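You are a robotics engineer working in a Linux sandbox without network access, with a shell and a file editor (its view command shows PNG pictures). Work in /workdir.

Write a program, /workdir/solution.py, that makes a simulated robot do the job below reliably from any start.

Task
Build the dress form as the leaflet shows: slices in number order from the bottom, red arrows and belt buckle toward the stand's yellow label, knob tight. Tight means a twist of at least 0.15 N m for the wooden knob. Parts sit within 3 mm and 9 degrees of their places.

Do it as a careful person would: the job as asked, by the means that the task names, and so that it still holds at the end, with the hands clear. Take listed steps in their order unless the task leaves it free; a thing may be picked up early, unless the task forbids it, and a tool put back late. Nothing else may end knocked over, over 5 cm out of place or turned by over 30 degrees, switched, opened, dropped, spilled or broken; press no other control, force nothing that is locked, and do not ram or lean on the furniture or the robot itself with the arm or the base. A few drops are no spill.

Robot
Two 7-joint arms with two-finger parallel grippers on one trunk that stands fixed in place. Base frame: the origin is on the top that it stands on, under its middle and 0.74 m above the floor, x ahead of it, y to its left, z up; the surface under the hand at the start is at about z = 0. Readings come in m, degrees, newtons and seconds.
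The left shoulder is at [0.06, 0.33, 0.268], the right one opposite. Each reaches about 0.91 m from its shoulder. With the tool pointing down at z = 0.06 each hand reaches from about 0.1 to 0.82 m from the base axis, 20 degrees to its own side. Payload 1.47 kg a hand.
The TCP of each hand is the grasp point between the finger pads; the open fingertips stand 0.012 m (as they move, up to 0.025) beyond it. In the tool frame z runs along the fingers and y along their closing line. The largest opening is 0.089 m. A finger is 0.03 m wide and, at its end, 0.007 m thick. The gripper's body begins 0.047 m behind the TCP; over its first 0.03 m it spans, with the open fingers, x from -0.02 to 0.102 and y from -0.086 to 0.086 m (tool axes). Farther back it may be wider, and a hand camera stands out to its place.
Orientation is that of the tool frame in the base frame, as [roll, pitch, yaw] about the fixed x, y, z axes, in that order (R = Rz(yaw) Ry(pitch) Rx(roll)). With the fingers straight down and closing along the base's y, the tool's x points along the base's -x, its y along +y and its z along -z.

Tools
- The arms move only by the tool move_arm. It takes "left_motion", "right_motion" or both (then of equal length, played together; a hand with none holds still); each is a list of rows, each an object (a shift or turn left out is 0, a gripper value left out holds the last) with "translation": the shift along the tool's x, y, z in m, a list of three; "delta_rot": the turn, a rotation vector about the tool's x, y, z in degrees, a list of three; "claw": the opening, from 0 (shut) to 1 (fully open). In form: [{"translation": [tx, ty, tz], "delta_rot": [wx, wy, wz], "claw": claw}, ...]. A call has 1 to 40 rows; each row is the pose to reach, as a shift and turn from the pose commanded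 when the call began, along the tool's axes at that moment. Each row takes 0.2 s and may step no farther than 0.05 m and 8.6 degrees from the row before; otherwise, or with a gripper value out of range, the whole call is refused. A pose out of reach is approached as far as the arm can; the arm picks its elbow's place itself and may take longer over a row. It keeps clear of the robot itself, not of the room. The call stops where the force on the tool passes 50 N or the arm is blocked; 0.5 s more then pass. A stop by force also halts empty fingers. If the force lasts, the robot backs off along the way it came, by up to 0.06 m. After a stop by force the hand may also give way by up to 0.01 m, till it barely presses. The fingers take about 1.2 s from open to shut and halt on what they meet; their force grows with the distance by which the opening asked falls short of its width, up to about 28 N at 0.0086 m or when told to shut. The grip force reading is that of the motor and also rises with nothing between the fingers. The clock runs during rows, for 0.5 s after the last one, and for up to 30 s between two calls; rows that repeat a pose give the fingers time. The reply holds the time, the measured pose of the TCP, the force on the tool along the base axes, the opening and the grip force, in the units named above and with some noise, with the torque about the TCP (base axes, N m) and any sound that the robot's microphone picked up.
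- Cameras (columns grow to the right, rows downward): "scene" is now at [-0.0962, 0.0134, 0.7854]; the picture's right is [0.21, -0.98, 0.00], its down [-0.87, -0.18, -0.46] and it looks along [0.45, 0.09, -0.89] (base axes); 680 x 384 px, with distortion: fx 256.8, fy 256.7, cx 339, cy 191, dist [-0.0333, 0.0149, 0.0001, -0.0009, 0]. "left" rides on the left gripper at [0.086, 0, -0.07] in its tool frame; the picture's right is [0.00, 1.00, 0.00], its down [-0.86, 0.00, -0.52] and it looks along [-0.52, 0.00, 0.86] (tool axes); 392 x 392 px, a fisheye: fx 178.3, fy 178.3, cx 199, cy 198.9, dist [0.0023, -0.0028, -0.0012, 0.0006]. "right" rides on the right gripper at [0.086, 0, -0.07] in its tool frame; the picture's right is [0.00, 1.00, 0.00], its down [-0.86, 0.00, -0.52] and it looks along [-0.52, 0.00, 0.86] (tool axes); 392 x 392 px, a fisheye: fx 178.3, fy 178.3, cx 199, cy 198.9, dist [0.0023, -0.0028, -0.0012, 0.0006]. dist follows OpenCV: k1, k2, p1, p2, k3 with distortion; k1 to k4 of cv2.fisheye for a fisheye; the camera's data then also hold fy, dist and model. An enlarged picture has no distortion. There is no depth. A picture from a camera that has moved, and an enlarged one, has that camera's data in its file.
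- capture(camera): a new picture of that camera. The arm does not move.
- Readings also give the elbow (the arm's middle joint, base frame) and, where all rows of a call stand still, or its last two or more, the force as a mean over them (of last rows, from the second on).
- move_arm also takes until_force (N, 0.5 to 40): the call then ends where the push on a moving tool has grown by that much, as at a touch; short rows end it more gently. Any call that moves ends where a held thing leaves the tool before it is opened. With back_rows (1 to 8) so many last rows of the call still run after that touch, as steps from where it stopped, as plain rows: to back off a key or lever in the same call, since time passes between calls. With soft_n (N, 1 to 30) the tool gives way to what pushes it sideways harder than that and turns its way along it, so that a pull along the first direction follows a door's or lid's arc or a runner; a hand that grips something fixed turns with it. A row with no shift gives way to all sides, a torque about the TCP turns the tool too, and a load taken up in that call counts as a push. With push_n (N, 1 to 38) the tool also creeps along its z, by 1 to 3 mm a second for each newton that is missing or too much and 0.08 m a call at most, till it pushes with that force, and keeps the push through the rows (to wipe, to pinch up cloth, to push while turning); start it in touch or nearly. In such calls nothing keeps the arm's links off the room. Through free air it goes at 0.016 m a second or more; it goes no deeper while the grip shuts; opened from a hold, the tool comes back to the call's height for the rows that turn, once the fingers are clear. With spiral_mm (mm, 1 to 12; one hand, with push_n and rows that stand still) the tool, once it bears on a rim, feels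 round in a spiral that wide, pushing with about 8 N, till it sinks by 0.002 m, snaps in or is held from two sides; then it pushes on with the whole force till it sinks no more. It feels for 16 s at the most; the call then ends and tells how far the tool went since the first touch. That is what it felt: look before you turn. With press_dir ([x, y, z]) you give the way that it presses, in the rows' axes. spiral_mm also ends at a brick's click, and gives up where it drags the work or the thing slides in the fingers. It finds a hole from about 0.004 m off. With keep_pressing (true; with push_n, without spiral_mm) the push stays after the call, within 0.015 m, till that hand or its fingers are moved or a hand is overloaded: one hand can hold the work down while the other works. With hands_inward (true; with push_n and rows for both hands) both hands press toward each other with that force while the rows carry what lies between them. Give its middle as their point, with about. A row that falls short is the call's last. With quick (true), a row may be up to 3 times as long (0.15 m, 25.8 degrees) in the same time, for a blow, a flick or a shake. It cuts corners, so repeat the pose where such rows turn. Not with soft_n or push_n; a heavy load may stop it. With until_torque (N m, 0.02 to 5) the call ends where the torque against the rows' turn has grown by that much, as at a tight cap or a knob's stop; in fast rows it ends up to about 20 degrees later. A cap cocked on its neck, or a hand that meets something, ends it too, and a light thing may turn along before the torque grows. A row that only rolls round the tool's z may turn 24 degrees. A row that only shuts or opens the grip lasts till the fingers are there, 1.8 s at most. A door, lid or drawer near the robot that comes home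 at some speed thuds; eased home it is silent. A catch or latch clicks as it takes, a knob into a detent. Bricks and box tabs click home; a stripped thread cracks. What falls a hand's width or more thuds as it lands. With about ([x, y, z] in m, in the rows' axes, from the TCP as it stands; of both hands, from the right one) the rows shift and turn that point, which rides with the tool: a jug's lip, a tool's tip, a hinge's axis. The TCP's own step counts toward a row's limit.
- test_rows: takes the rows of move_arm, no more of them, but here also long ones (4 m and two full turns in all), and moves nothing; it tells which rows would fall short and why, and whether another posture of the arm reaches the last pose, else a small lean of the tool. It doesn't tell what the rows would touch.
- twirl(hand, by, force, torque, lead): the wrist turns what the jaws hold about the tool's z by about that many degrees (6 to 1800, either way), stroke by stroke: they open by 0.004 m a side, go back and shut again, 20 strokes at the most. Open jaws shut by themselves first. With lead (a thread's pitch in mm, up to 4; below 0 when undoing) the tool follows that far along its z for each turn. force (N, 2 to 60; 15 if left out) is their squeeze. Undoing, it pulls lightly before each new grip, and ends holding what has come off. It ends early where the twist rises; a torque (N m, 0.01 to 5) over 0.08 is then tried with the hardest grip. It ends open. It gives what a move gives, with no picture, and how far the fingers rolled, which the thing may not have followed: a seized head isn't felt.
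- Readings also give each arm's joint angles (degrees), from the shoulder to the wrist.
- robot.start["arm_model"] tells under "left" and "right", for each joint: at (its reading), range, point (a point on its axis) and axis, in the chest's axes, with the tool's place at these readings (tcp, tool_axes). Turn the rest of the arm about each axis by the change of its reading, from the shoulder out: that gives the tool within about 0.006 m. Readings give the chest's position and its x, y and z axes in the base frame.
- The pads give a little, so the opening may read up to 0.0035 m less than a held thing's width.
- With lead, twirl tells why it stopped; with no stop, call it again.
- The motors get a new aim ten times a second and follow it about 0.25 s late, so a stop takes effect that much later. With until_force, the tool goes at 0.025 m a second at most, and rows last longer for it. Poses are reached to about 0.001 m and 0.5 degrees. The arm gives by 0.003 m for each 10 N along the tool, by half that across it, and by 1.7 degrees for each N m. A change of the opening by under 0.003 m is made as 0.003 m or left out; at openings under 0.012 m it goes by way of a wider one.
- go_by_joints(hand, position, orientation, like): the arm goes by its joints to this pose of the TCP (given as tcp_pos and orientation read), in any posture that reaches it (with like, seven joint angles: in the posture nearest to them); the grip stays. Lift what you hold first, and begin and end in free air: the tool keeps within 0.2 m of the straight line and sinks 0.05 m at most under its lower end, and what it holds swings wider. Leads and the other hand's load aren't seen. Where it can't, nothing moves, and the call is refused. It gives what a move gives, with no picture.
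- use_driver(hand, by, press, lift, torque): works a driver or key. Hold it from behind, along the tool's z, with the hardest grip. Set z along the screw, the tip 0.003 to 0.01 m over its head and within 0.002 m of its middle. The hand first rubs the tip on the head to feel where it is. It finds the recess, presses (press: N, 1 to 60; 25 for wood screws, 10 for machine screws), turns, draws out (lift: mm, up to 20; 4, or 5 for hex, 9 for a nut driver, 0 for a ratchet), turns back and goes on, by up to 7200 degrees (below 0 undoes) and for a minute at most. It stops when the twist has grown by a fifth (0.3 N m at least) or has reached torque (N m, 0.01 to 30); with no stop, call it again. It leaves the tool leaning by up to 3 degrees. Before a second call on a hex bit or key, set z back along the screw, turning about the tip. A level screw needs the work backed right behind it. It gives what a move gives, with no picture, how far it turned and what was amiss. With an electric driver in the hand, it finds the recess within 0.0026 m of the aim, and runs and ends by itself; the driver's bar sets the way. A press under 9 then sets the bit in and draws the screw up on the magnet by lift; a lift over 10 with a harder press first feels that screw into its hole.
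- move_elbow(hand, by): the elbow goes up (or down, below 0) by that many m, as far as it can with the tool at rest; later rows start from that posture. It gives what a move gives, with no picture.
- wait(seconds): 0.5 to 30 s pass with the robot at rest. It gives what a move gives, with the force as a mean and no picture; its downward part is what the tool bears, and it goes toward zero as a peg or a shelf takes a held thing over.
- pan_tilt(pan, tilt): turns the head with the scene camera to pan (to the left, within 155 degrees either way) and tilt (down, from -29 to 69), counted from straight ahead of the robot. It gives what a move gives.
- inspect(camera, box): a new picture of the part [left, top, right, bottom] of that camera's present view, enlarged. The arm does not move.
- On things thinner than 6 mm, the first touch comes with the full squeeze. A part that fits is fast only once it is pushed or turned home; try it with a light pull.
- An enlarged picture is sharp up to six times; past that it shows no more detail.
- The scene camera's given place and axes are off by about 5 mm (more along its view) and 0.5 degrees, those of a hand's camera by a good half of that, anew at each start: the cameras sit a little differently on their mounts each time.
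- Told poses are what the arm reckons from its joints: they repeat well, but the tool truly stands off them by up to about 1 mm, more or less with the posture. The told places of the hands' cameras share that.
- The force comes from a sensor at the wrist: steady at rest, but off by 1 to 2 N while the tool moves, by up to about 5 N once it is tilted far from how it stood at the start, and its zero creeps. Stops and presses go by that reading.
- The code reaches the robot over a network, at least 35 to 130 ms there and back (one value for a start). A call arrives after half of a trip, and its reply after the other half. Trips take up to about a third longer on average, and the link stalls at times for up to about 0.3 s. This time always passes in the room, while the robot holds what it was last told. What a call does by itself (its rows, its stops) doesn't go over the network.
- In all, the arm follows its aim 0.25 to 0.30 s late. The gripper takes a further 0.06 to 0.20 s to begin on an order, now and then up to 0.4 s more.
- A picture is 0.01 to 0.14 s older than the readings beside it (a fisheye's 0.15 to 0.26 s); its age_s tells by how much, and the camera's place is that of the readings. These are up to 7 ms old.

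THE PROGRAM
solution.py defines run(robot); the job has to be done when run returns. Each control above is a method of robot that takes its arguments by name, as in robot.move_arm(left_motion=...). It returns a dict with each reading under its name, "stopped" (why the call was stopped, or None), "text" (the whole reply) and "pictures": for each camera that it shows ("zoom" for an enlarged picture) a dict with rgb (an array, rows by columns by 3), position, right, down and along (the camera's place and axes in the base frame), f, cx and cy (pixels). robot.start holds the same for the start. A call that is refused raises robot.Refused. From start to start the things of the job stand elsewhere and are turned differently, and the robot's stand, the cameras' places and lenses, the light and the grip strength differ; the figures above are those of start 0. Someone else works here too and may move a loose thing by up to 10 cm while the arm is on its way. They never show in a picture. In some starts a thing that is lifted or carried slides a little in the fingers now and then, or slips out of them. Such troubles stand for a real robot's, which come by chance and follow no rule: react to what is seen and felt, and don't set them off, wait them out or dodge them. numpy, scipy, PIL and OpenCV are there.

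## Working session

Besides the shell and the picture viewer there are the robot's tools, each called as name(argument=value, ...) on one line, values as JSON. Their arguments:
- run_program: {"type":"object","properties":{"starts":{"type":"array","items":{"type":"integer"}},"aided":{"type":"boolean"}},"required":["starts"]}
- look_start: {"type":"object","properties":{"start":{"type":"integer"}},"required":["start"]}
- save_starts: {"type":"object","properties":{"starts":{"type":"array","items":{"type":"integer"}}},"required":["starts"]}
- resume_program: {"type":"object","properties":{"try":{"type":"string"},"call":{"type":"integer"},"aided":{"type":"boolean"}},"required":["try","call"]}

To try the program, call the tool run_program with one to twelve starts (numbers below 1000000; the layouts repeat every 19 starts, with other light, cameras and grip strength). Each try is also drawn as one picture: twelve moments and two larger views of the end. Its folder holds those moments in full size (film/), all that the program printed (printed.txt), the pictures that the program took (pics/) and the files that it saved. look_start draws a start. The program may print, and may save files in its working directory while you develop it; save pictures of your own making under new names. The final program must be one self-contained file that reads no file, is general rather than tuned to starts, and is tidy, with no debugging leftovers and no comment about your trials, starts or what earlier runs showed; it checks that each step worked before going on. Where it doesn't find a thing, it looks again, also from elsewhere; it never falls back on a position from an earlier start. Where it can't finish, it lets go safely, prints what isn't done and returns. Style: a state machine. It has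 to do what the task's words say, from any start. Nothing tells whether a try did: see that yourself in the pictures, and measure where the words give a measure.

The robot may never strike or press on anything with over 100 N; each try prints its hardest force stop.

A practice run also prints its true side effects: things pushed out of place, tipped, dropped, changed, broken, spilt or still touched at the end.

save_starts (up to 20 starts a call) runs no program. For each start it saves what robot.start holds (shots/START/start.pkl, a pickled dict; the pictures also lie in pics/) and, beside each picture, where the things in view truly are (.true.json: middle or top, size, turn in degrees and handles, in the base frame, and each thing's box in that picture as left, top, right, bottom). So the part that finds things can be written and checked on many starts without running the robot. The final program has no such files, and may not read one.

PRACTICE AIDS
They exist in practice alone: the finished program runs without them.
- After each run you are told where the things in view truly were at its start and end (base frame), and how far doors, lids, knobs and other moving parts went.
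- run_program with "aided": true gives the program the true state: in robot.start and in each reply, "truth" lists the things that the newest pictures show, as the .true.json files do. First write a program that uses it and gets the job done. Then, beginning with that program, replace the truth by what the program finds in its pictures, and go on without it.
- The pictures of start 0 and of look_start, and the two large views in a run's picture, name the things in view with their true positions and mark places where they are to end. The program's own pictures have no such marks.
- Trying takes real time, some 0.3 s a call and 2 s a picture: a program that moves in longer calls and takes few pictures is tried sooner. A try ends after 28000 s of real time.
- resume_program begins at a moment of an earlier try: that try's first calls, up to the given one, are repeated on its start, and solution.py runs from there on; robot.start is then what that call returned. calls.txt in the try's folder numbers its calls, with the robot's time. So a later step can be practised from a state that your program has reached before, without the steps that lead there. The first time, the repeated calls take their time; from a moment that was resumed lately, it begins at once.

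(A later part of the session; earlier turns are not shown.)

```bash
cd /workdir; wc -l src/*.py; cat src/a_head.py src/b_shapes.py src/c_view.py
```

```text
  109 src/a_head.py
  114 src/b_shapes.py
  122 src/c_view.py
  150 src/d_find.py
  170 src/e_room.py
  218 src/f_arm.py
  112 src/g_bench.py
  213 src/h_grips.py
  513 src/i_job.py
 1721 total
"""Builds the dress form of the leaflet: slices, belt, neck, choker and knob on the stand's post.

Lengths are in metres and angles in degrees. A pose is a 4 x 4 matrix. A part's frame has its
origin under the middle of its hole, z up, and its arrow or buckle toward -y.
"""
from contextlib import suppress
from dataclasses import dataclass
from itertools import product

import cv2
import numpy as np
from scipy import ndimage
from scipy.spatial.transform import Rotation

# ---------------------------------------------------------------------------------- poses

UP = np.array([0.0, 0.0, 1.0])
FLIPPED = np.diag([1.0, -1.0, -1.0, 1.0])
norm = np.linalg.norm
inv = np.linalg.inv


def turn(axis, degrees):
    return Rotation.from_euler(axis, degrees, degrees=True).as_matrix()


def frame(position=(0, 0, 0), rotation=np.eye(3)):
    pose = np.eye(4)
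    pose[:3, :3], pose[:3, 3] = rotation, position
    return pose


def level(position, yaw):
    return frame(position, turn("z", yaw))


def twist(vector):
    """The pose of a shift (three values) and a rotation vector in radians (three more)."""
    return frame(vector[:3], Rotation.from_rotvec(vector[3:6]).as_matrix())


def rotation_vector(pose):
    return Rotation.from_matrix(pose[..., :3, :3]).as_rotvec()


def carry(pose, points):
    return np.asarray(points, float) @ pose[:3, :3].T + pose[:3, 3]


def shifted(pose, offset):
    return frame(offset) @ pose


def at_height(pose, z):
    return shifted(pose, UP * (z - pose[2, 3]))


def between(start, end, share):
    swing = Rotation.from_rotvec(share * rotation_vector(inv(start) @ end)).as_matrix()
    return frame(start[:3, 3] + share * (end - start)[:3, 3], start[:3, :3] @ swing)


def distance(a, b):
    return norm((a - b)[:3, 3])


def angle(a, b):
    return np.degrees(norm(rotation_vector(inv(a) @ b)))


def stations(path, step=0.05, degrees=15):
    """The path's poses, with others in between so that none is far from the next."""
    poses = [path[0]]
    for last, pose in zip(path, path[1:]):
        count = max(1, int(np.ceil(max(distance(last, pose) / step, angle(last, pose) / degrees))))
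        poses += [between(last, pose, k / count) for k in range(1, count + 1)]
    return poses


def yaw_of(pose):
    return np.degrees(np.arctan2(pose[1, 0] - pose[0, 1], pose[0, 0] + pose[1, 1]))


def tilt_of(pose):
    return np.degrees(np.arccos(np.clip(pose[2, 2], -1, 1)))


def on_its_side(pose):
    return 45 < tilt_of(pose) < 135


def upside_down(pose):
    return tilt_of(pose) >= 135


def wrap(degrees, period=360):
    return (degrees + period / 2) % period - period / 2


def hand_axes(heading, lean):
    """Fingers down, the camera toward `heading`, and the wrist leaning to the camera's side."""
    return turn("z", heading) @ turn("y", lean) @ FLIPPED[:3, :3]


def camera_pose(picture):
    axes = np.transpose([picture["right"], picture["down"], picture["along"]])
    return frame(picture["position"], Rotation.from_matrix(axes).as_matrix())


# ---------------------------------------------------------------------------------- the parts

SLICE_HEIGHT = 0.018
BOARD_HEIGHT = 0.006
POST_HEIGHT = 0.263
POST_SHOULDER = 0.248
POST_RADIUS = 0.007
THREAD_LENGTH = 0.006
THREAD_PITCH_MM = 1.0


def oval(half_length, front, back, z, power=2.3):
    """A superellipse round the hole that reaches `front` toward -y and `back` toward +y."""
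    around = np.linspace(0, 2 * np.pi, 48, endpoint=False)
    x, y = (np.sign(v) * abs(v) ** (2 / power) for v in (np.cos(around), np.sin(around)))
    return np.column_stack([half_length * x, (back + front) / 2 * y + (back - front) / 2, np.full(48, z)])


def circle(radius, z):
    return oval(radius, radius, radius, z, 2)


def oblong(half_length, half_width, z, y=0.0):
    return np.array([(i * half_length, y + j * half_width, z) for i in (-1, 1) for j in (-1, 1)])


@dataclass(eq=False)
class Shape:
    """`outlines` are convex sets of points, each with the tone that is stronger inside than outside.

    `seat` is the height of the part's place above the stand's foot, and `symmetry` the smallest
    turn about its axis that leaves it the same.
    """
    name: str
    body: np.ndarray
    outlines: list
    seat: float = 0.0
    symmetry: int = 360
    number: int = 0

    @property
    def middle(self):
        return (self.body.min(0) + self.body.max(0)) / 2

    @property
    def size(self):
        return np.ptp(self.body, axis=0)

    def on_edge(self, pose):
        """Whether this is a flat part that stands on its rim."""
        return on_its_side(pose) and self.size[2] < self.size[0] / 2

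    def showing(self, pose):
        """The outlines that are seen from above when the part has this pose."""
        if on_its_side(pose):
            return [(self.body, "colour" if self.number else self.outlines[0][1])]
        if upside_down(pose) and self.number:
            return [(oval(*BOTTOMS[self.number], 0), "wood"), (slot(0), "dark")]
        return self.outlines


# Half length, front and back of each slice's top; most slices begin as the one under them ends.
TOPS = {1: (0.0438, 0.0263, 0.0303), 2: (0.0428, 0.0253, 0.0313), 3: (0.0388, 0.0238, 0.0278),
        4: (0.0328, 0.0233, 0.0233), 5: (0.0285, 0.0195, 0.0195), 6: (0.0343, 0.0253, 0.0233),
        7: (0.0383, 0.0328, 0.0248), 8: (0.0408, 0.0278, 0.0238), 9: (0.0448, 0.0203, 0.0203),
        10: (0.0238, 0.0173, 0.0173)}
BOTTOMS = {**{number + 1: top for number, top in TOPS.items()},
           1: (0.0413, 0.0253, 0.0273), 5: TOPS[5], 6: (0.0318, 0.0225, 0.0225)}


def slot(z):
    return oblong(0.00725, 0.00375, z)


def block(name, top, bottom, seat, **more):
    """A wooden part with a slot for the post."""
    return Shape(name, np.vstack([top, bottom]), [(top, "wood"), (slot(top[0, 2]), "dark")], seat, **more)


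def ring(name, outer, wall, height, tone, seat, power=2.3, **more):
    top, inner = oval(*outer, height, power), oval(*np.subtract(outer, wall), height, power)
    body = np.vstack([top, oval(*outer, 0, power)])
    return Shape(name, body, [(body, tone), (top, "wood"), (inner, "hollow")], seat, **more)


def plain(name, faces, tone, **more):
    return Shape(name, np.vstack(faces), [(np.vstack(faces), tone)], **more)


def entry_height(shape):
    """The height above the stand's foot at which a part that is lowered may catch on an edge."""
    if shape in GOES_ROUND:
        return GOES_ROUND[shape].seat + GOES_ROUND[shape].size[2]
    return POST_HEIGHT if shape is KNOB else POST_SHOULDER


SLICES = [block(f"slice {number}", oval(*top, SLICE_HEIGHT), oval(*BOTTOMS[number], 0),
                0.032 + SLICE_HEIGHT * number, number=number) for number, top in TOPS.items()]
BELT = ring("belt", (0.0336, 0.0246, 0.0246), 0.004, 0.012, "brown", SLICES[4].seat)
NECK = block("neck", oval(0.0125, 0.012, 0.012, 0.02), oval(0.0125, 0.012, 0.012, 0), 0.23, symmetry=180)
CHOKER = ring("choker", (0.0174,) * 3, 0.0035, 0.009, "gold", NECK.seat, power=2, symmetry=0)
KNOB = plain("knob", [circle(0.0118, 0), circle(0.0128, 0.017), circle(0.0134, 0.026), circle(0.012, 0.0285),
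                      circle(0.0076, 0.031)], "brown", seat=0.25 + THREAD_LENGTH, symmetry=0)
ORDER = [*SLICES[:5], BELT, *SLICES[5:], NECK, CHOKER, KNOB]
GOES_ROUND = {BELT: SLICES[4], CHOKER: NECK}

LABEL = oblong(0.0235, 0.0111, 0.0156, -0.0405)
FOOT = np.vstack([circle(0.0598, 0), circle(0.0585, 0.013)])
STAND = Shape("stand", FOOT, [(LABEL, "gold"), (FOOT, "dark")])
LABEL_FACE = plain("label", [LABEL], "light")
BOARD = plain("board", [oblong(0.35, 0.14, BOARD_HEIGHT)], "dark")
LEAFLET = plain("leaflet", [oblong(0.21, 0, 0), oblong(0.21, 0, 0.265, 0.153)], "light")


# ---------------------------------------------------------------------------------- pictures

MOUNT_SPREAD = (0.003, 0.003, 0.005, 0.006, 0.006, 0.006)
LYING_LOOSE = (0.01, 0.01, 0.004, 0.15, 0.15, 0.3)
LYING_FLAT = (0.01, 0.01, 1e-5, 1e-4, 1e-4, 0.3)
LYING_LEVEL = (0.01, 0.01, 0.002, 1e-4, 1e-4, 0.3)
FREE_TO_ROLL = (0.005, 0.005, 0.005, 0.05, 0.3, 0.05)
IN_THE_FINGERS = (0.0015, 0.0015, 0.0015, 0.04, 0.06, 0.03)
ON_THE_THREAD = (0.001, 0.001, 0.004, 0.01, 0.01, 0.01)
ON_THE_POST = (0.002, 0.002, 0.002, 0.01, 0.01, 0.1)


class View:
    """An enlarged picture, which is free of distortion, as maps of the tones that mark the parts."""

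    def __init__(self, picture, eye):
        self.told, self.eye = camera_pose(picture), eye
        self.focal, self.centre = picture["f"], np.array([picture["cx"], picture["cy"]])
        red, green, blue = cv2.split(cv2.GaussianBlur(picture["rgb"] / eye.cast, (0, 0), 0.8).astype(np.float32))
        self.height, self.width = red.shape
        wood, light = (red + green - 2 * blue) / 200, (red + green) / 300
        self.tones = {"wood": wood, "hollow": -wood, "colour": abs(wood), "light": light, "dark": -light,
                      "brown": 2 * np.log((red + 10) / (green + 10)), "gold": np.log((green + 10) / (blue + 10))}

    @property
    def pose(self):
        return self.told @ self.eye.correction

    def project(self, points, pose=None):
        seen = carry(inv(self.pose if pose is None else pose), points)
        return self.focal * seen[..., :2] / np.maximum(seen[..., 2:], 0.01) + self.centre

    def on_plane(self, pixels, plane):
        """Where the pixels' rays meet the xy plane of a pose, in that pose's frame."""
        camera = inv(plane) @ self.pose
        rays = np.insert((np.asarray(pixels) - self.centre) / self.focal, 2, 1, axis=-1) @ camera[:3, :3].T
        return camera[:3, 3] - rays * camera[2, 3] / rays[..., 2:]

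    def holds(self, pixels, margin=0):
        return ((pixels >= margin) & (pixels <= np.array([self.width, self.height]) - 1 - margin)).all(-1)

    def sample(self, tone, pixels):
        return ndimage.map_coordinates(self.tones[tone], [pixels[..., 1], pixels[..., 0]], order=1, mode="nearest")

    def pixel_size(self, position):
        return carry(inv(self.pose), position)[2] / self.focal

    def edges(self, points, pose, tone, reach):
        """Searches across a convex outline for its edge.

        Gives points of the outline in the part's frame, the outline's normals in the picture, the
        pixels at which the tone falls most, and by how much it does.
        """
        pixels = self.project(carry(pose, points))
        hull = cv2.convexHull(pixels.astype(np.float32), returnPoints=False)[:, 0]
        first, second = hull, np.roll(hull, -1)
        sides = pixels[second] - pixels[first]
        lengths = np.maximum(norm(sides, axis=1), 1e-6)
        count = 72 if len(points) > 8 else 28
        along = (np.arange(count) + 0.5) * lengths.sum() / count
        side = np.searchsorted(np.cumsum(lengths), along)
        share = ((np.cumsum(lengths)[side] - along) / lengths[side])[:, None]
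        spots = share * points[first[side]] + (1 - share) * points[second[side]]
        normals = (sides / lengths[:, None])[side] @ np.array([[0, -1], [1, 0]])
        reach = max(2.5, reach / self.pixel_size(pose[:3, 3]))
        blur = max(0.7, 0.0003 / self.pixel_size(pose[:3, 3]))
        steps = np.arange(-reach - 3 * blur, reach + 3 * blur, 0.5)
        origins = self.project(carry(pose, spots))
        profiles = self.sample(tone, origins[:, None] + steps[:, None] * normals[:, None])
        falls = -ndimage.gaussian_filter1d(profiles, 2 * blur, order=1) * 8 * blur
        best = np.where(abs(steps) <= reach, falls * (1 - 0.3 * (steps / reach) ** 2), -np.inf).argmax(1)
        before, peak, after = (falls[np.arange(count), best + k] for k in (-1, 0, 1))
        bend = np.minimum(before + after - 2 * peak, -1e-9)
        found = origins + (steps[best] + np.clip(0.25 * (before - after) / bend, -0.5, 0.5))[:, None] * normals
        return spots, normals, found, np.where(self.holds(found, 2), peak, 0)


def outline_misses(outlines, views, pose, reach):
    """Finds the outlines' edges near this pose; gives a function for how far other poses miss them."""
    found = [(view, *view.edges(points, pose, tone, reach)) for view in views for points, tone in outlines]
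    weights = np.concatenate([fall > max(0.04, 0.3 * np.percentile(fall, 75)) for *_, fall in found])

    def misses(other, correction=np.eye(4)):
        return np.concatenate([((view.project(carry(other, spots), view.pose @ correction) - pixels) * normals).sum(1)
                               * view.pixel_size(pose[:3, 3]) for view, spots, normals, pixels, _ in found])

    return misses, weights


def refine(shape, views, pose, spread, reaches=(0.004, 0.002, 0.001), eye=None):
    """Fits the shape's pose to its edges; gives the pose and the share of the edges that agree.

    `spread` tells how far each of the six coordinates may be off (m, radians). With `eye`, that
    camera's place on its mount is fitted too.
    """
    spread = np.array([*spread, *(MOUNT_SPREAD if eye else ())])
    start, mount, total = pose, eye.correction if eye else None, np.zeros(len(spread))
    middle, outlines = frame(shape.middle), shape.showing(pose)

    def moved(change):
        return start @ middle @ twist(change[:6] * spread[:6]) @ inv(middle)

    for reach in reaches:
        misses, weights = outline_misses(outlines, views, pose, reach)

        def residuals(change):
            correction = inv(eye.correction) @ mount @ twist(change[6:] * spread[6:]) if eye else np.eye(4)
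            return misses(moved(change), correction)

        for _ in range(3):
            miss = residuals(total)
            slopes = np.transpose([(residuals(total + 0.01 * unit) - miss) / 0.01 for unit in np.eye(len(total))])
            trust = weights / (1 + (3 * miss / reach) ** 2) ** 2 / (0.0005 + 0.2 * reach) ** 2
            total -= np.linalg.solve(slopes.T * trust @ slopes + np.eye(len(total)), slopes.T * trust @ miss + total)
        pose = moved(total)
        if eye:
            eye.correction = mount @ twist(total[6:] * spread[6:])
    misses, weights = outline_misses(outlines, views, pose, 0.002)
    tolerance = max(0.0005, views[0].pixel_size(pose[:3, 3]))
    return pose, np.mean(weights & (abs(misses(pose)) < tolerance))
```

```bash
cd /workdir; cat src/d_find.py src/e_room.py
```

```text
# ---------------------------------------------------------------------------------- finding things

def glyph(number):
    """The number as it is printed on a slice, in pixels of 0.5 mm."""
    sheet = np.zeros((200, 300), np.uint8)
    cv2.putText(sheet, str(number), (30, 150), cv2.FONT_HERSHEY_SIMPLEX, 5, 255, 18 if number < 10 else 20)
    x, y, width, height = cv2.boundingRect(sheet)
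    size = {1: (10, 23), 10: (22, 15)}.get(number, (16, 23))
    small = cv2.resize(sheet[y:y + height, x:x + width], size, interpolation=cv2.INTER_AREA)
    pads = [((whole - part) // 2, (whole - part + 1) // 2) for whole, part in zip((27, 24), small.shape)]
    return cv2.GaussianBlur(np.pad(small, pads).astype(np.float32), (0, 0), 1)


GLYPHS = {number: glyph(number) for number in TOPS}
SURE_SCORES = {STAND: 0.3, KNOB: 0.42, BELT: 0.45, NECK: 0.72}


def number_match(view, shape, pose):
    """How well the print beside the slot matches the slice's number, up to 1."""
    x, y = np.meshgrid(np.arange(-14.5, 15) * 0.0005, np.arange(16, -17, -1) * 0.0005)
    spots = np.dstack([x - shape.outlines[0][0][:, 0].max() / 2 - 0.003, y, np.full(x.shape, SLICE_HEIGHT)])
    patch = view.sample("dark", view.project(carry(pose, spots)))
    patch[spots[..., 0] > -0.0085] = np.percentile(patch, 25)
    return cv2.matchTemplate(patch, GLYPHS[shape.number], cv2.TM_CCOEFF_NORMED).max()


def buckle_gold(views, pose):
    """How golden the belt is where its buckle should be."""
    spots = carry(pose, [(x, -y, z) for x in (-0.003, 0, 0.003) for y in (0.0255, 0.0265) for z in (0.004, 0.007, 0.01)])
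    return max(np.percentile(view.sample("gold", view.project(spots)), 80) for view in views)


def patches(view, mask, z):
    """For each patch of the mask: its outline, its middle pixel, and its size and yaw at height z."""
    mask = cv2.morphologyEx(mask.astype(np.uint8), cv2.MORPH_OPEN, np.ones((2, 2), np.uint8))
    mask = cv2.morphologyEx(mask, cv2.MORPH_CLOSE, np.ones((3, 3), np.uint8))
    for contour in cv2.findContours(mask, cv2.RETR_EXTERNAL, cv2.CHAIN_APPROX_NONE)[0]:
        hull = cv2.convexHull(contour)[:, 0]
        if len(hull) < 4 or not view.holds(hull, 1).all():
            continue
        points = view.on_plane(hull, frame((0, 0, z)))[:, :2]
        moments = cv2.moments(1000 * points.astype(np.float32))
        if 200 < moments["m00"] < 8000:
            yaw = np.degrees(np.arctan2(2 * moments["mu11"], moments["mu20"] - moments["mu02"])) / 2
            middle = np.array([moments["m10"], moments["m01"]]) / moments["m00"] / 1000
            yield hull, view.project((*middle, z)), np.ptp(points @ turn("z", yaw)[:2, :2], axis=0), yaw


def resting(shape, view, pixel, yaw, roll=0, share=0.5):
    """The shape with a pose in which it lies on the table, and shows at the pixel with this share of its height."""
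    height = shape.size[1 if roll % 180 else 2]
    place = view.on_plane(pixel, frame((0, 0, 0.004 + share * height))) + (0.004 + height / 2) * UP
    return shape, level(place, yaw) @ frame(rotation=turn("x", roll)) @ frame(-shape.middle)


def guesses(view, due):
    """For each patch of a part's colour, the shapes and rough poses that might explain it.

    The part that is due may have fallen out of the fingers, and onto another side.
    """
    wood, brown, gold = (view.tones[tone] for tone in ("wood", "brown", "gold"))
    red = (brown > 1.0) & (wood > 0.15)
    tan = (gold > 0.1) & (gold < 0.55) & (brown > -0.25) & (wood > 0.16)
    golden = (gold > 0.55) & (brown < 0.8)
    dark_brown = (brown > 0.42) & (gold < 0.55) & (wood < 0.7)
    for hull, middle, (length, width), yaw in patches(view, tan | red, 0.022):
        inside = cv2.fillConvexPoly(np.zeros(red.shape, np.uint8), hull, 1) > 0
        arrow = np.argwhere(red & inside)[:, ::-1]
        if len(arrow) >= 4 and 0.04 < length < 0.11:
            tail, tip = view.on_plane((middle, np.median(arrow, axis=0)), frame((0, 0, 0.022)))
            facing = np.degrees(np.arctan2(tip[0] - tail[0], tail[1] - tip[1]))
            yield [resting(shape, view, middle, facing, share=1) for shape in SLICES
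                   if 0.75 < 2 * TOPS[shape.number][0] / length < 1.3]
        elif len(arrow) < 4 and length < 0.055 and width > 0.017:
            top = np.argwhere(inside & (wood > 0.8 * np.percentile(wood[inside], 90))).mean(0)[::-1]
            yield [resting(NECK, view, top, heading, share=1) for heading in range(0, 180, 45)] + [
                resting(NECK, view, middle, heading, 90) for heading in range(0, 180, 30) if due is NECK]
        elif len(arrow) < 4 and due.number and 0.75 < 2 * BOTTOMS[due.number][0] / length < 1.3:
            yield [resting(due, view, middle, heading, 180, share=1) for heading in (yaw, yaw + 180)]
    for _, middle, (length, width), yaw in patches(view, golden, 0.014):
        if 0.028 < length < 0.06:
            label = view.on_plane(middle, frame((0, 0, BOARD_HEIGHT + LABEL[0, 2]))) + BOARD_HEIGHT * UP
            yield [resting(CHOKER, view, middle, 0)] + [
                (STAND, level(label, heading) @ frame(LABEL.mean(0) * (0, -1, 0)))
                for heading in (yaw, yaw + 180) if width < 0.03]
    for _, middle, (length, width), yaw in patches(view, dark_brown, 0.014):
        if 0.055 < length < 0.095 and width > 0.035:
            yield [resting(BELT, view, middle, yaw + heading) for heading in (0, -25, 25)]
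        elif 0.02 < length < 0.06 and width > 0.018:
            yield [resting(KNOB, view, middle, 0)] + [resting(KNOB, view, middle, heading, 85)
                                                      for heading in range(0, 360, 45)]
    if due not in (NECK, KNOB):
        rim = dark_brown if due is BELT else golden if due is CHOKER else view.tones["colour"] > 0.16
        for _, middle, (length, _), _ in patches(view, rim, due.size[1] / 2):
            if 0.8 < length / due.size[0] < 1.6:
                yield [resting(due, view, middle, heading, 90) for heading in range(0, 180, 30)]


@dataclass
class Sighting:
    shape: Shape
    pose: np.ndarray
    score: float

    @property
    def place(self):
        return carry(self.pose, self.shape.middle)

    @property
    def fallen(self):
        return self.shape is not KNOB and tilt_of(self.pose) > 45

    @property
    def sure(self):
        return self.score > (0.52 if self.fallen else SURE_SCORES.get(self.shape, 0.58))


def fit(shape, views, pose):
    """The sighting of a part that rests near this pose. A slice scores by its number too."""
    spread = LYING_FLAT if shape is STAND else FREE_TO_ROLL if shape is KNOB or on_its_side(pose) else LYING_LOOSE
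    seen = Sighting(shape, *refine(shape, views, pose, spread, (0.007, 0.004, 0.002, 0.001)))
    if seen.fallen:
        seen.score *= 0.75
    elif shape.number:
        seen.score = min(1, seen.score / 0.8) * max(number_match(view, shape, seen.pose) for view in views)
    elif shape is BELT:
        seen.pose = max((seen.pose, seen.pose @ level((0, 0, 0), 180)), key=lambda way: buckle_gold(views, way))
    return seen


def find_parts(view, due):
    sightings = [max((fit(shape, [view], pose) for shape, pose in options), key=lambda sighting: sighting.score)
                 for options in guesses(view, due) if options]
    return [sighting for sighting in sightings if sighting.sure]


def find_sheet(view, shape, xs, ys):
    """The pose of a large oblong that faces the robot, by the contrast along its near and side edges."""
    (corners, tone), = shape.outlines
    corners = np.unique(corners, axis=0)[[0, 1, 3, 2]]
    edge = np.vstack([np.linspace(a, b, 20, endpoint=False) for a, b in zip(corners, np.roll(corners, -1, 0))])
    rim = 0.012 * (edge - shape.middle) / shape.size.max() * 2
    places = np.array([(x, y, 0) for x in xs for y in ys])
    inner, outer = (view.sample(tone, view.project(places[:, None] + (edge + side * rim) @ turn("z", -90).T))
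                    for side in (-1, 1))
    near = edge[:, 1] < corners[:, 1].max()
    best = places[np.clip(inner - outer, -0.05, 0.05)[:, near].sum(1).argmax()]
    return refine(shape, [view], level(best, -90), (0.01, 0.01, 1e-5, 1e-4, 1e-4, 0.03), (0.015, 0.008))[0]


# ---------------------------------------------------------------------------------- keeping clear

OPEN = 0.089
FINGER_HALF_WIDTH = 0.015
TRAVEL_HEIGHT = 0.38
LESS_CAUTION = 0.3


def fingertip(opening):
    """How far the fingertips stand beyond the TCP; they advance as they close."""
    return np.interp(opening, [0.025, 0.04, 0.055, 0.07, OPEN], [0.0248, 0.0238, 0.0217, 0.018, 0.012])


def hand_balls(*openings):
    """Balls (x, y, z, radius) in the tool frame that outline the hand at these openings."""
    balls = [(0.094, 0, -0.084, 0.018), (0.06, 0, -0.11, 0.012), (-0.044, 0, -0.103, 0.02),
             (0, 0, -0.15, 0.045), (0, 0, -0.19, 0.05), (0, 0, -0.25, 0.055), (-0.057, 0, -0.085, 0),
             (-0.02, 0, -0.047, 0), (-0.005, 0, -0.047, 0), (0.01, 0, -0.047, 0), (0.03, 0, -0.047, 0)]
    for side in (-1, 1):
        balls += [(0.101, side * 0.013, -0.0665, 0.002), (0.113, side * 0.013, -0.087, 0.002),
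                  (-0.057, side * 0.018, -0.085, 0), (-0.057, side * 0.018, -0.122, 0),
                  (0.005, side * 0.024, -0.075, 0.03), (0.003, side * 0.02, -0.115, 0.037)]
        for opening in openings:
            tip, inner = fingertip(opening), opening / 2
            balls += [(x, side * (inner + y), tip - z, 0.0005) for y in (0, 0.007)
                      for x in (-FINGER_HALF_WIDTH, 0, FINGER_HALF_WIDTH) for z in (0, 0.015, 0.03)]
            balls += [(0, side * (inner + 0.007), tip - 0.019, 0.009),
                      (0, side * (inner + 0.01), tip - 0.046, 0.015),
                      (0, side * (inner + 0.031), tip - 0.075, 0.015)]
    return np.array(balls, float)


class Room:
    """What the arms must not touch: upright prisms with rounded ends, and convex solids."""

    def __init__(self):
        self.prisms = []
        self.solids = []
        self.add_solid([(UP, (0, 0, 0))])
        self.add_prism((0, 0), 0.055, 0.05)
        self.add_prism((-0.01, 0), 0.045, 1.0)
        for y in (-0.33, 0.33):
            self.add_prism((0.06, y), 0.083, 0.085)
            self.add_prism((0.06, y), 0.055, 0.2)
            self.add_prism((0.06, y), 0.105, 0.36, bottom=0.19)
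        self.own_prisms = len(self.prisms)

    def add_prism(self, middle, radius, top, bottom=-1.0, yaw=0.0, half_length=0.0):
        along = np.radians(yaw)
        self.prisms.append((*middle[:2], np.cos(along), np.sin(along), half_length, radius, bottom, top))

    def add_solid(self, faces):
        """Each face is an outward normal and a point on the face."""
        normals = np.array([np.divide(normal, norm(normal)) for normal, _ in faces])
        self.solids.append((normals, (normals * [point for _, point in faces]).sum(1)))

    def add_part(self, shape, pose, margin, headroom):
        body = carry(pose, shape.body)
        yaw = np.degrees(np.arctan2(pose[1, 0], pose[0, 0]))
        length, width = np.ptp(body @ turn("z", yaw), axis=0)[:2]
        if on_its_side(pose) and not shape.on_edge(pose):
            width = length = norm(shape.size[1:])
        self.add_prism(carry(pose, shape.middle), width / 2 + margin, body[:, 2].max() + headroom,
                       yaw=yaw, half_length=max(length - width, 0) / 2)

    def gap(self, points, radii, berth=0.0):
        """The smallest gap left by balls with these middles (..., balls, 3).

        `berth` is kept in addition from all but the robot's own body, which the robot avoids by itself.
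        """
        x, y, cos, sin, half_length, radius, bottom, top = np.array(self.prisms).T
        dx, dy, z = points[..., 0, None] - x, points[..., 1, None] - y, points[..., 2, None]
        beside = np.hypot(np.maximum(abs(dx * cos + dy * sin) - half_length, 0), dy * cos - dx * sin) - radius
        beyond = np.maximum(z - top, bottom - z)
        gaps = np.where((beside > 0) & (beyond > 0), np.hypot(beside, beyond), np.maximum(beside, beyond))
        gaps[..., self.own_prisms:] -= berth
        gaps = gaps.min(-1)
        for normals, offsets in self.solids:
            gaps = np.minimum(gaps, (points @ normals.T - offsets).max(-1))
        return (gaps - radii).min(-1)

    def hand_gap(self, path, balls):
        """The smallest gap that the hand leaves on its way along the poses."""
        return self.gap(np.array([carry(pose, balls[:, :3]) for pose in stations(path, 0.015, 5)]), balls[:, 3]).min()


class Chain:
    """The kinematics of one arm, for many postures at once."""

    FOREARM = np.linspace(0.32, 0, 9)
    LINK_RADII = np.array([0.09, *np.linspace(0.07, 0.06, 9)])

    def __init__(self, model, chest):
        self.rest = np.array(model["at"])
        self.low, self.high = np.array(model["range"]).T
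        self.points = carry(chest, model["point"])
        axes = np.array(model["axis"]) @ chest[:3, :3].T
        self.axes = axes / norm(axes, axis=1)[:, None]
        self.tool = chest @ frame(model["tcp"], Rotation.from_matrix(np.transpose(model["tool_axes"])).as_matrix())
        self.shoulder = self.points[0]
        self.side = np.sign(self.shoulder[1])
        self.skew = np.array([np.cross(np.eye(3), axis) for axis in self.axes])

    def forward(self, postures):
        """The tool's pose, and a point and the axis of each joint."""
        turned = np.radians(postures - self.rest)[..., None, None]
        joints = np.eye(3) + np.sin(turned) * self.skew + (1 - np.cos(turned)) * (self.skew @ self.skew)
        moved = np.tile(np.eye(4), (len(postures), 1, 1))
        points, axes = np.zeros((2, len(postures), 7, 3))
        for j in range(7):
            points[:, j] = moved[:, :3, :3] @ self.points[j] + moved[:, :3, 3]
            axes[:, j] = moved[:, :3, :3] @ self.axes[j]
            moved[:, :3, :3] = moved[:, :3, :3] @ joints[:, j]
            moved[:, :3, 3] = points[:, j] - moved[:, :3, :3] @ self.points[j]
        return moved @ self.tool, points, axes

    def solve(self, pose, postures):
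        """The postures nearest to the given ones that reach the pose, and which of them do."""
        for _ in range(25):
            tools, points, axes = self.forward(postures)
            miss = np.hstack([pose[:3, 3] - tools[:, :3, 3], 0.25 * rotation_vector(pose @ inv(tools))])
            if abs(miss).max() < 2e-4:
                break
            slopes = np.concatenate([np.cross(axes, tools[:, None, :3, 3] - points), 0.25 * axes], 2)
            square = slopes.transpose(0, 2, 1) @ slopes + 1e-4 * np.eye(6)
            step = (slopes @ np.linalg.solve(square, miss[..., None]))[..., 0]
            postures = postures + np.degrees(step) / np.maximum(1, abs(step).max(1) / 0.4)[:, None]
        return postures, norm(miss, axis=1) < 1e-3

    def bearing(self, position):
        """The direction of a place as seen from the shoulder."""
        return np.degrees(np.arctan2(position[1] - self.shoulder[1], position[0] - self.shoulder[0]))

    def postures(self, pose):
        bearing = -self.side * self.bearing(carry(pose, (0, 0, -0.15)))
        heading = -self.side * np.degrees(np.arctan2(pose[1, 0], pose[0, 0]))
        seeds = [(bearing + swivel, lift, -0.7 * swivel, 110, 0, 80, wrap(bearing - heading))
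                 for swivel in range(-75, 76, 15) for lift in (-30, 30)]
        postures, reached = self.solve(pose, np.array(seeds, float))
        postures[:, ::2] = wrap(postures[:, ::2])
        return postures[reached]

    def slack(self, postures):
        """Degrees left to the nearest joint limit or to a stretched wrist."""
        to_limit = np.minimum(postures - self.low, self.high - postures).min(-1)
        return np.minimum(to_limit, postures[..., 5])

    def links(self, postures):
        """Middles of balls along the elbow and forearm; LINK_RADII are their radii."""
        _, points, axes = self.forward(postures)
        forearm = -self.side * axes[:, 4]
        return np.stack([points[:, 3]] + [points[:, 4] - back * forearm for back in self.FOREARM], 1)

    def rate(self, postures, path, room, caution=1.0):
        """How well each posture can follow the path of poses from its first one; -inf if it cannot.

        Plans are made with full caution, so that they still hold with less when things turn out a little different.
        """
        slack, gap, elbow = np.full((3, len(postures)), np.inf)
        for pose in stations(path, 0.07, 20):
            postures, reached = self.solve(pose, postures)
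            links = self.links(postures)
            slack = np.minimum(slack, np.where(reached, self.slack(postures), -1))
            gap = np.minimum(gap, room.gap(links, self.LINK_RADII, 0.03))
            elbow = np.minimum(elbow, links[:, 0, 2])
        score = elbow + 0.006 * np.minimum(slack, 25) + np.minimum(gap, 0.03)
        clear = (slack > 6 * caution) & (gap > 0.012 * (caution - 1)) & (elbow > 0.3 + 0.08 * caution)
        return np.where(clear, score, -np.inf)
```

```bash
cd /workdir; cat src/f_arm.py src/g_bench.py
```

```text
# ---------------------------------------------------------------------------------- the robot

PARKED_POSTURE = np.array([15.0, -45, -45, 106, -31, 107, 60])
READY_POSTURE = np.array([15.0, -15, 0, 100, 0, 95, 0])


class Trouble(Exception):
    """A step did not work out; the state machine decides how to go on."""


class Eye:
    """One camera. `correction` takes its told pose to its true one."""

    def __init__(self, robot, name):
        self.robot, self.name = robot, name
        self.lens = robot.start["pictures"][name]
        self.correction = np.eye(4)
        self.last_view = None
        colours = self.lens["rgb"].reshape(-1, 3).astype(float)
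        lit = colours[(colours.min(1) > 30) & (colours.max(1) < 235)]
        greys = lit[np.ptp(lit, axis=1) < 0.3 * lit.max(1)]
        self.cast = np.median(greys / greys[:, 1:2], axis=0)

    def pixels(self, rays):
        """Where directions in the camera's frame fall in its whole picture."""
        k, off_axis = self.lens["dist"], np.maximum(np.hypot(rays[:, 0], rays[:, 1]), 1e-9)
        if self.lens["model"] == "fisheye":
            bent = np.arctan2(off_axis, rays[:, 2])
        else:
            bent = off_axis / np.maximum(rays[:, 2], 1e-3)
        bent = bent * (1 + k[0] * bent ** 2 + k[1] * bent ** 4)
        return rays[:, :2] * (self.lens["f"] * bent / off_axis)[:, None] + (self.lens["cx"], self.lens["cy"])

    def zoom(self, told, points):
        """An enlarged picture that holds the points, taken from the told pose of the camera."""
        height, width = self.lens["rgb"].shape[:2]
        pixels = self.pixels(carry(inv(told @ self.correction), points))
        low = np.clip(pixels.min(0), 0, (width - 20, height - 20))
        high = np.clip(pixels.max(0), low + 20, (width, height))
        return self.enlarge((*low, *high))

    def enlarge(self, box):
        reply = self.robot.inspect(camera=self.name, box=[int(round(edge)) for edge in box])
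        self.last_view = View(reply["pictures"]["zoom"], self)
        return self.last_view

    def shift(self, offset):
        """Corrects the camera's place, as it stood last, by an offset in the base frame."""
        self.correction = inv(self.last_view.told) @ shifted(self.last_view.pose, offset)


class Arm:
    """One arm with its hand and camera. `aim` follows the pose that the robot was last told."""

    def __init__(self, robot, name):
        self.robot, self.name = robot, name
        start = robot.start
        self.readings = start
        chest = frame(start["chest position"], Rotation.from_matrix(np.transpose(start["chest axes"])).as_matrix())
        self.chain = Chain(start["arm_model"][name], chest)
        self.eye = Eye(robot, name)
        self.mount = inv(self.pose) @ camera_pose(start["pictures"][name])
        self.aim = self.pose
        self.calibrated = False
        self.parked = False

    def read(self, key):
        return np.array(self.readings[f"{self.name}_{key}"], float)

    @property
    def pose(self):
        return frame(self.read("tcp_pos"), turn("xyz", self.read("orientation")))

    @property
    def opening(self):
        return float(self.read("gripper_width"))

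    @property
    def posture(self):
        return self.read("joint angles")[None]

    @property
    def force(self):
        return self.read("contact_force")

    def rows(self, pose, step):
        step = max(step, distance(self.aim, pose) / 36)
        relative = [inv(self.aim) @ station for station in stations([self.aim, pose], step, 7)[1:]]
        return [{"translation": row[:3, 3].tolist(), "delta_rot": np.degrees(rotation_vector(row)).tolist()}
                for row in relative]

    def move(self, pose, step=0.04, opening=None, settle=False, **options):
        """Goes straight to the pose; gives the reason if the robot stopped on the way."""
        rows = self.rows(pose, step)
        if opening is not None:
            rows[0]["claw"] = float(np.clip(opening / OPEN, 0, 1))
        if settle:
            rows += [dict(rows[-1]), dict(rows[-1])]
        self.parked = False
        self.readings = self.robot.move_arm(**{f"{self.name}_motion": rows}, **options)
        stopped, start, way = self.readings["stopped"], self.aim, (pose - self.aim)[:3, 3]
        if stopped and norm(way) > 1e-4:
            self.aim = between(start, pose, (self.pose - start)[:3, 3] @ way / (way @ way))
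        else:
            self.aim = pose
        self.catch_up(0 if "soft_n" in options or "push_n" in options else 0.0012 if settle else 0.003)
        return stopped

    def catch_up(self, play):
        """Sets `aim` right by the readings, if they differ from it by more than the arm's play."""
        if angle(self.aim, self.pose) > 1:
            self.aim = self.pose
        elif distance(self.aim, self.pose) > play:
            self.aim = frame(self.pose[:3, 3], self.aim[:3, :3])

    def reach(self, pose, **options):
        """Moves through free air, and makes up for a small miss; tells whether the arm got to the pose."""
        for _ in range(3):
            if stopped := self.move(pose, **options):
                raise Trouble(f"the {self.name} hand was stopped ({stopped})")
            if not 0 < distance(self.aim, pose) < 0.015:
                break
        return distance(self.pose, pose) < 0.004 and angle(self.pose, pose) < 2

    def go(self, pose, **options):
        if not self.reach(pose, **options):
            raise Trouble(f"the {self.name} hand fell short")

    def set_opening(self, opening):
        self.readings = self.robot.move_arm(**{f"{self.name}_motion": [{"claw": float(min(opening / OPEN, 1))}]})

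    def twirl(self, degrees, torque, lead):
        """Screws what lies between the fingers; gives the reason if the robot stopped early."""
        self.readings = self.robot.twirl(hand=self.name, by=degrees, torque=torque, lead=lead)
        self.aim = self.pose
        return self.readings["stopped"]

    def rise(self, room):
        """Goes up to travel height; where that is out of reach, with the hand more upright and nearer."""
        for share in (0, 0.4, 1):
            if self.aim[2, 3] > TRAVEL_HEIGHT - 0.01:
                return
            upright = frame(self.aim[:3, 3], hand_axes(yaw_of(self.aim @ FLIPPED), 0))
            nearer = -0.04 * turn("z", self.chain.bearing(self.aim[:3, 3]))[:, 0]
            pose = at_height(between(self.aim, shifted(upright, nearer), share), TRAVEL_HEIGHT)
            if not share or room.hand_gap([self.aim, pose], hand_balls(self.opening)) > 0:
                self.reach(pose)
        if self.aim[2, 3] < TRAVEL_HEIGHT - 0.03:
            raise Trouble(f"the {self.name} hand cannot rise")

    def by_joints(self, pose, posture):
        """Goes by the joints from one high pose to another; tells whether the robot found a way."""
        euler = Rotation.from_matrix(pose[:3, :3]).as_euler("xyz", degrees=True)
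        try:
            self.readings = self.robot.go_by_joints(hand=self.name, position=pose[:3, 3].tolist(),
                                                    orientation=euler.tolist(), like=posture.tolist())
        except self.robot.Refused:
            return False
        self.parked, self.aim = False, pose
        self.catch_up(0.003)
        if self.readings["stopped"]:
            raise Trouble(f"the {self.name} arm was held up ({self.readings['stopped']})")
        return True

    def swing(self, pose, postures):
        """Goes by the joints to the pose in one of the postures, if need be by way of an easy posture."""
        for roll in (None, self.posture[0, 6], postures[0][6]):
            if roll is not None:
                easy = np.append(READY_POSTURE[:6], np.clip(roll, -150, 150))
                self.by_joints(self.chain.forward(easy[None])[0][0], easy)
            if any(self.by_joints(pose, posture) for posture in postures[:2]):
                return
        raise Trouble(f"the {self.name} arm found no way")

    def plan(self, path, room, caution=1.0):
        """(Score, posture) of each way to come down from travel height and follow the path, the best first."""
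        path = [at_height(path[0], max(TRAVEL_HEIGHT, path[0][2, 3]))] + list(path)
        postures, ways = self.chain.postures(path[0]), []
        if len(postures):
            scores = self.chain.rate(postures, path, room, caution) - 1e-4 * abs(postures - self.posture).max(1)
            for index in np.argsort(-scores):
                if np.isfinite(scores[index]) and all(abs(postures[index] - other).max() > 20 for _, other in ways):
                    ways.append((scores[index], postures[index]))
        return ways

    def can_follow(self, path, room, caution=1.0):
        """Whether the arm can go on along the path as it stands."""
        return np.isfinite(self.chain.rate(self.posture, [self.aim] + list(path), room, caution)[0])

    def travel(self, path, room, balls):
        """Goes to the path's first pose, low if there is room, in a posture that can follow the rest."""
        goal = path[0]
        for height in (0, 0.14, TRAVEL_HEIGHT):
            route = [at_height(pose, height) for pose in (self.aim, goal) if pose[2, 3] < height] + [goal]
            if room.hand_gap([self.aim] + route, balls) > 0.004 and self.can_follow(route + path[1:], room):
                if all(self.reach(pose, settle=pose is goal) for pose in route):
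                    return
                break
        ways = self.plan(path, room) or self.plan(path, room, LESS_CAUTION)
        if not ways:
            raise Trouble(f"the {self.name} arm has no way there")
        self.rise(room)
        self.swing(at_height(goal, max(TRAVEL_HEIGHT, goal[2, 3])), [posture for _, posture in ways])
        self.go(goal, settle=True)

    def park(self, room):
        if not self.parked:
            self.rise(room)
            side = self.chain.side
            self.swing(frame((0.2, side * 0.64, 0.42), hand_axes(side * 90, 0)), [PARKED_POSTURE])
            self.parked = True

    def look(self, place, radius, height=0.02):
        """An enlarged picture of an upright cylinder about that place."""
        rims = np.vstack([circle(radius, z) for z in (-height / 2, height / 2)])
        return self.eye.zoom(self.pose @ self.mount, rims + place)


# ---------------------------------------------------------------------------------- the bench

class Bench:
    """What the cameras have shown so far."""

    def __init__(self):
        self.parts = {}
        self.mounted = []
        self.board = self.leaflet = self.stand = None
        self.measured = False

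    @property
    def due(self):
        """The part whose turn it is."""
        return ORDER[min(len(self.mounted), len(ORDER) - 1)]

    def is_drawing(self, view, sighting):
        """Whether what was seen is printed on the leaflet."""
        sheet = self.leaflet @ frame(rotation=turn("x", 60))
        across = view.on_plane(view.project(sighting.place), sheet)[0]
        return carry(inv(sheet), sighting.place)[2] < 0 and abs(across) < 0.215

    def is_another(self, view, sighting):
        """Whether what looks like a fallen part shows where another part or the label is known to be."""
        if not sighting.fallen or self.stand is None:
            return sighting.fallen
        others = [other.place for other in self.parts.values() if other.shape is not sighting.shape]
        others += [carry(self.stand, shape.middle + shape.seat * UP) for shape in [LABEL_FACE, *self.mounted]]
        return any(norm(view.on_plane(view.project(other), frame(sighting.place))) < 0.025 for other in others)

    def sightings(self, views):
        """The best sighting of each thing in the pictures that is on the table and not yet mounted."""
        found = []
        for view in views:
            for sighting in find_parts(view, self.due):
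                ray = sighting.place - view.pose[:3, 3]
                near = norm((sighting.place - self.board[:3, 3])[:2]) < 0.7 and -ray[2] > 0.4 * norm(ray)
                mistaken = self.is_drawing(view, sighting) or self.is_another(view, sighting)
                if near and not mistaken and sighting.shape not in self.mounted:
                    found.append(sighting)
        found.sort(key=lambda sighting: (not sighting.fallen, sighting.score))
        return {sighting.shape: sighting for sighting in found}

    def place(self, sighting, doubt):
        """Notes where a part is. One that is tilted by less than `doubt` degrees is taken to lie flat."""
        shape, place = sighting.shape, sighting.place
        over = FLIPPED if upside_down(sighting.pose) else np.eye(4)
        if tilt_of(sighting.pose @ over) < doubt:
            on_board = (abs(carry(inv(self.board), place)) < BOARD.size / 2)[:2].all()
            place[2] = max(place[2], on_board * BOARD_HEIGHT + shape.size[2] / 2 - 0.0005)
            sighting.pose = level(place, yaw_of(sighting.pose @ over)) @ over @ frame(-shape.middle)
        self.parts[shape] = sighting

    def note(self, views):
        seen = self.sightings(views)
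        for shape, sighting in seen.items():
            if shape is not STAND:
                self.place(sighting, 30 if shape is KNOB else 8)
        return seen

    def shift(self, offset):
        """Corrects what the head has seen by what a hand has measured."""
        self.measured = True
        self.board, self.leaflet = shifted(self.board, offset), shifted(self.leaflet, offset)
        for sighting in self.parts.values():
            sighting.pose = shifted(sighting.pose, offset)

    def room(self, without=None, margin=0.003):
        room = Room()
        if self.stand is None:
            return room
        board, leaflet = self.board, self.leaflet
        room.add_solid([(UP, carry(board, (0, 0, BOARD_HEIGHT)))] + [
            (side * board[:3, axis], carry(board, side * (BOARD.size / 2 + margin) * (1, 1, 0)))
            for axis in (0, 1) for side in (-1, 1)])
        room.add_solid([(leaflet[:3, :3] @ (0, -0.866, 0.5), carry(leaflet, (0, -0.005 - margin, 0))),
                        (UP, (0, 0, 0.275))] +
                       [(side * leaflet[:3, 0], carry(leaflet, (side * (0.215 + margin), 0, 0))) for side in (-1, 1)])
        room.add_solid([(-leaflet[:3, 1], carry(leaflet, (0, 0.17, 0)))])
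        for side in (-1, 1):
            room.add_solid([(board[:3, :3] @ (-1.2 * side, 0, 1), carry(board, (side * 0.455, 0, 0))), (UP, 0.3 * UP)])
            room.add_solid([(-side * board[:3, 0], carry(board, (side * 0.485, 0, 0))), (UP, 0.125 * UP)])
        for radius, top in ((0.06, 0.016), (0.018, SLICES[0].seat), (POST_RADIUS, POST_HEIGHT + margin)):
            room.add_prism(self.stand[:2, 3], radius + margin, self.stand[2, 3] + top)
        for shape in self.mounted:
            room.add_part(shape, shifted(self.stand, shape.seat * UP), 0.001, 0)
        for shape, sighting in self.parts.items():
            if shape is not without:
                room.add_part(shape, sighting.pose, margin, margin)
        return room

    def post_hides(self, place, lens):
        """Whether the stand may be in the way of a look from the lens at a place beside it."""
        ray = np.linspace(place, lens, 12) - self.stand[:3, 3]
        near = (norm(ray[:, :2], axis=1) < 0.05) & (ray[:, 2] < POST_HEIGHT)
        return near.any() and not near[0]

    def free_spots(self, shape):
        """Places on the board for the part, those with more room round them first."""
        spots = carry(self.board, [(x, y, BOARD_HEIGHT) for x in np.arange(-0.3, 0.301, 0.02)
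                                   for y in np.arange(-0.09, 0.051, 0.02)])
        gaps = np.minimum(norm((spots - self.stand[:3, 3])[:, :2], axis=1) - 0.09, 0.1)
        for other, sighting in self.parts.items():
            if other is not shape:
                gaps = np.minimum(gaps, norm((spots - sighting.place)[:, :2], axis=1) - other.size[0] / 2)
        chosen = []
        for index in np.argsort(-gaps):
            if gaps[index] > shape.size[0] / 2 + 0.005 and all(norm(spots[index] - spot) > 0.05 for spot in chosen):
                chosen.append(spots[index])
        return chosen
```

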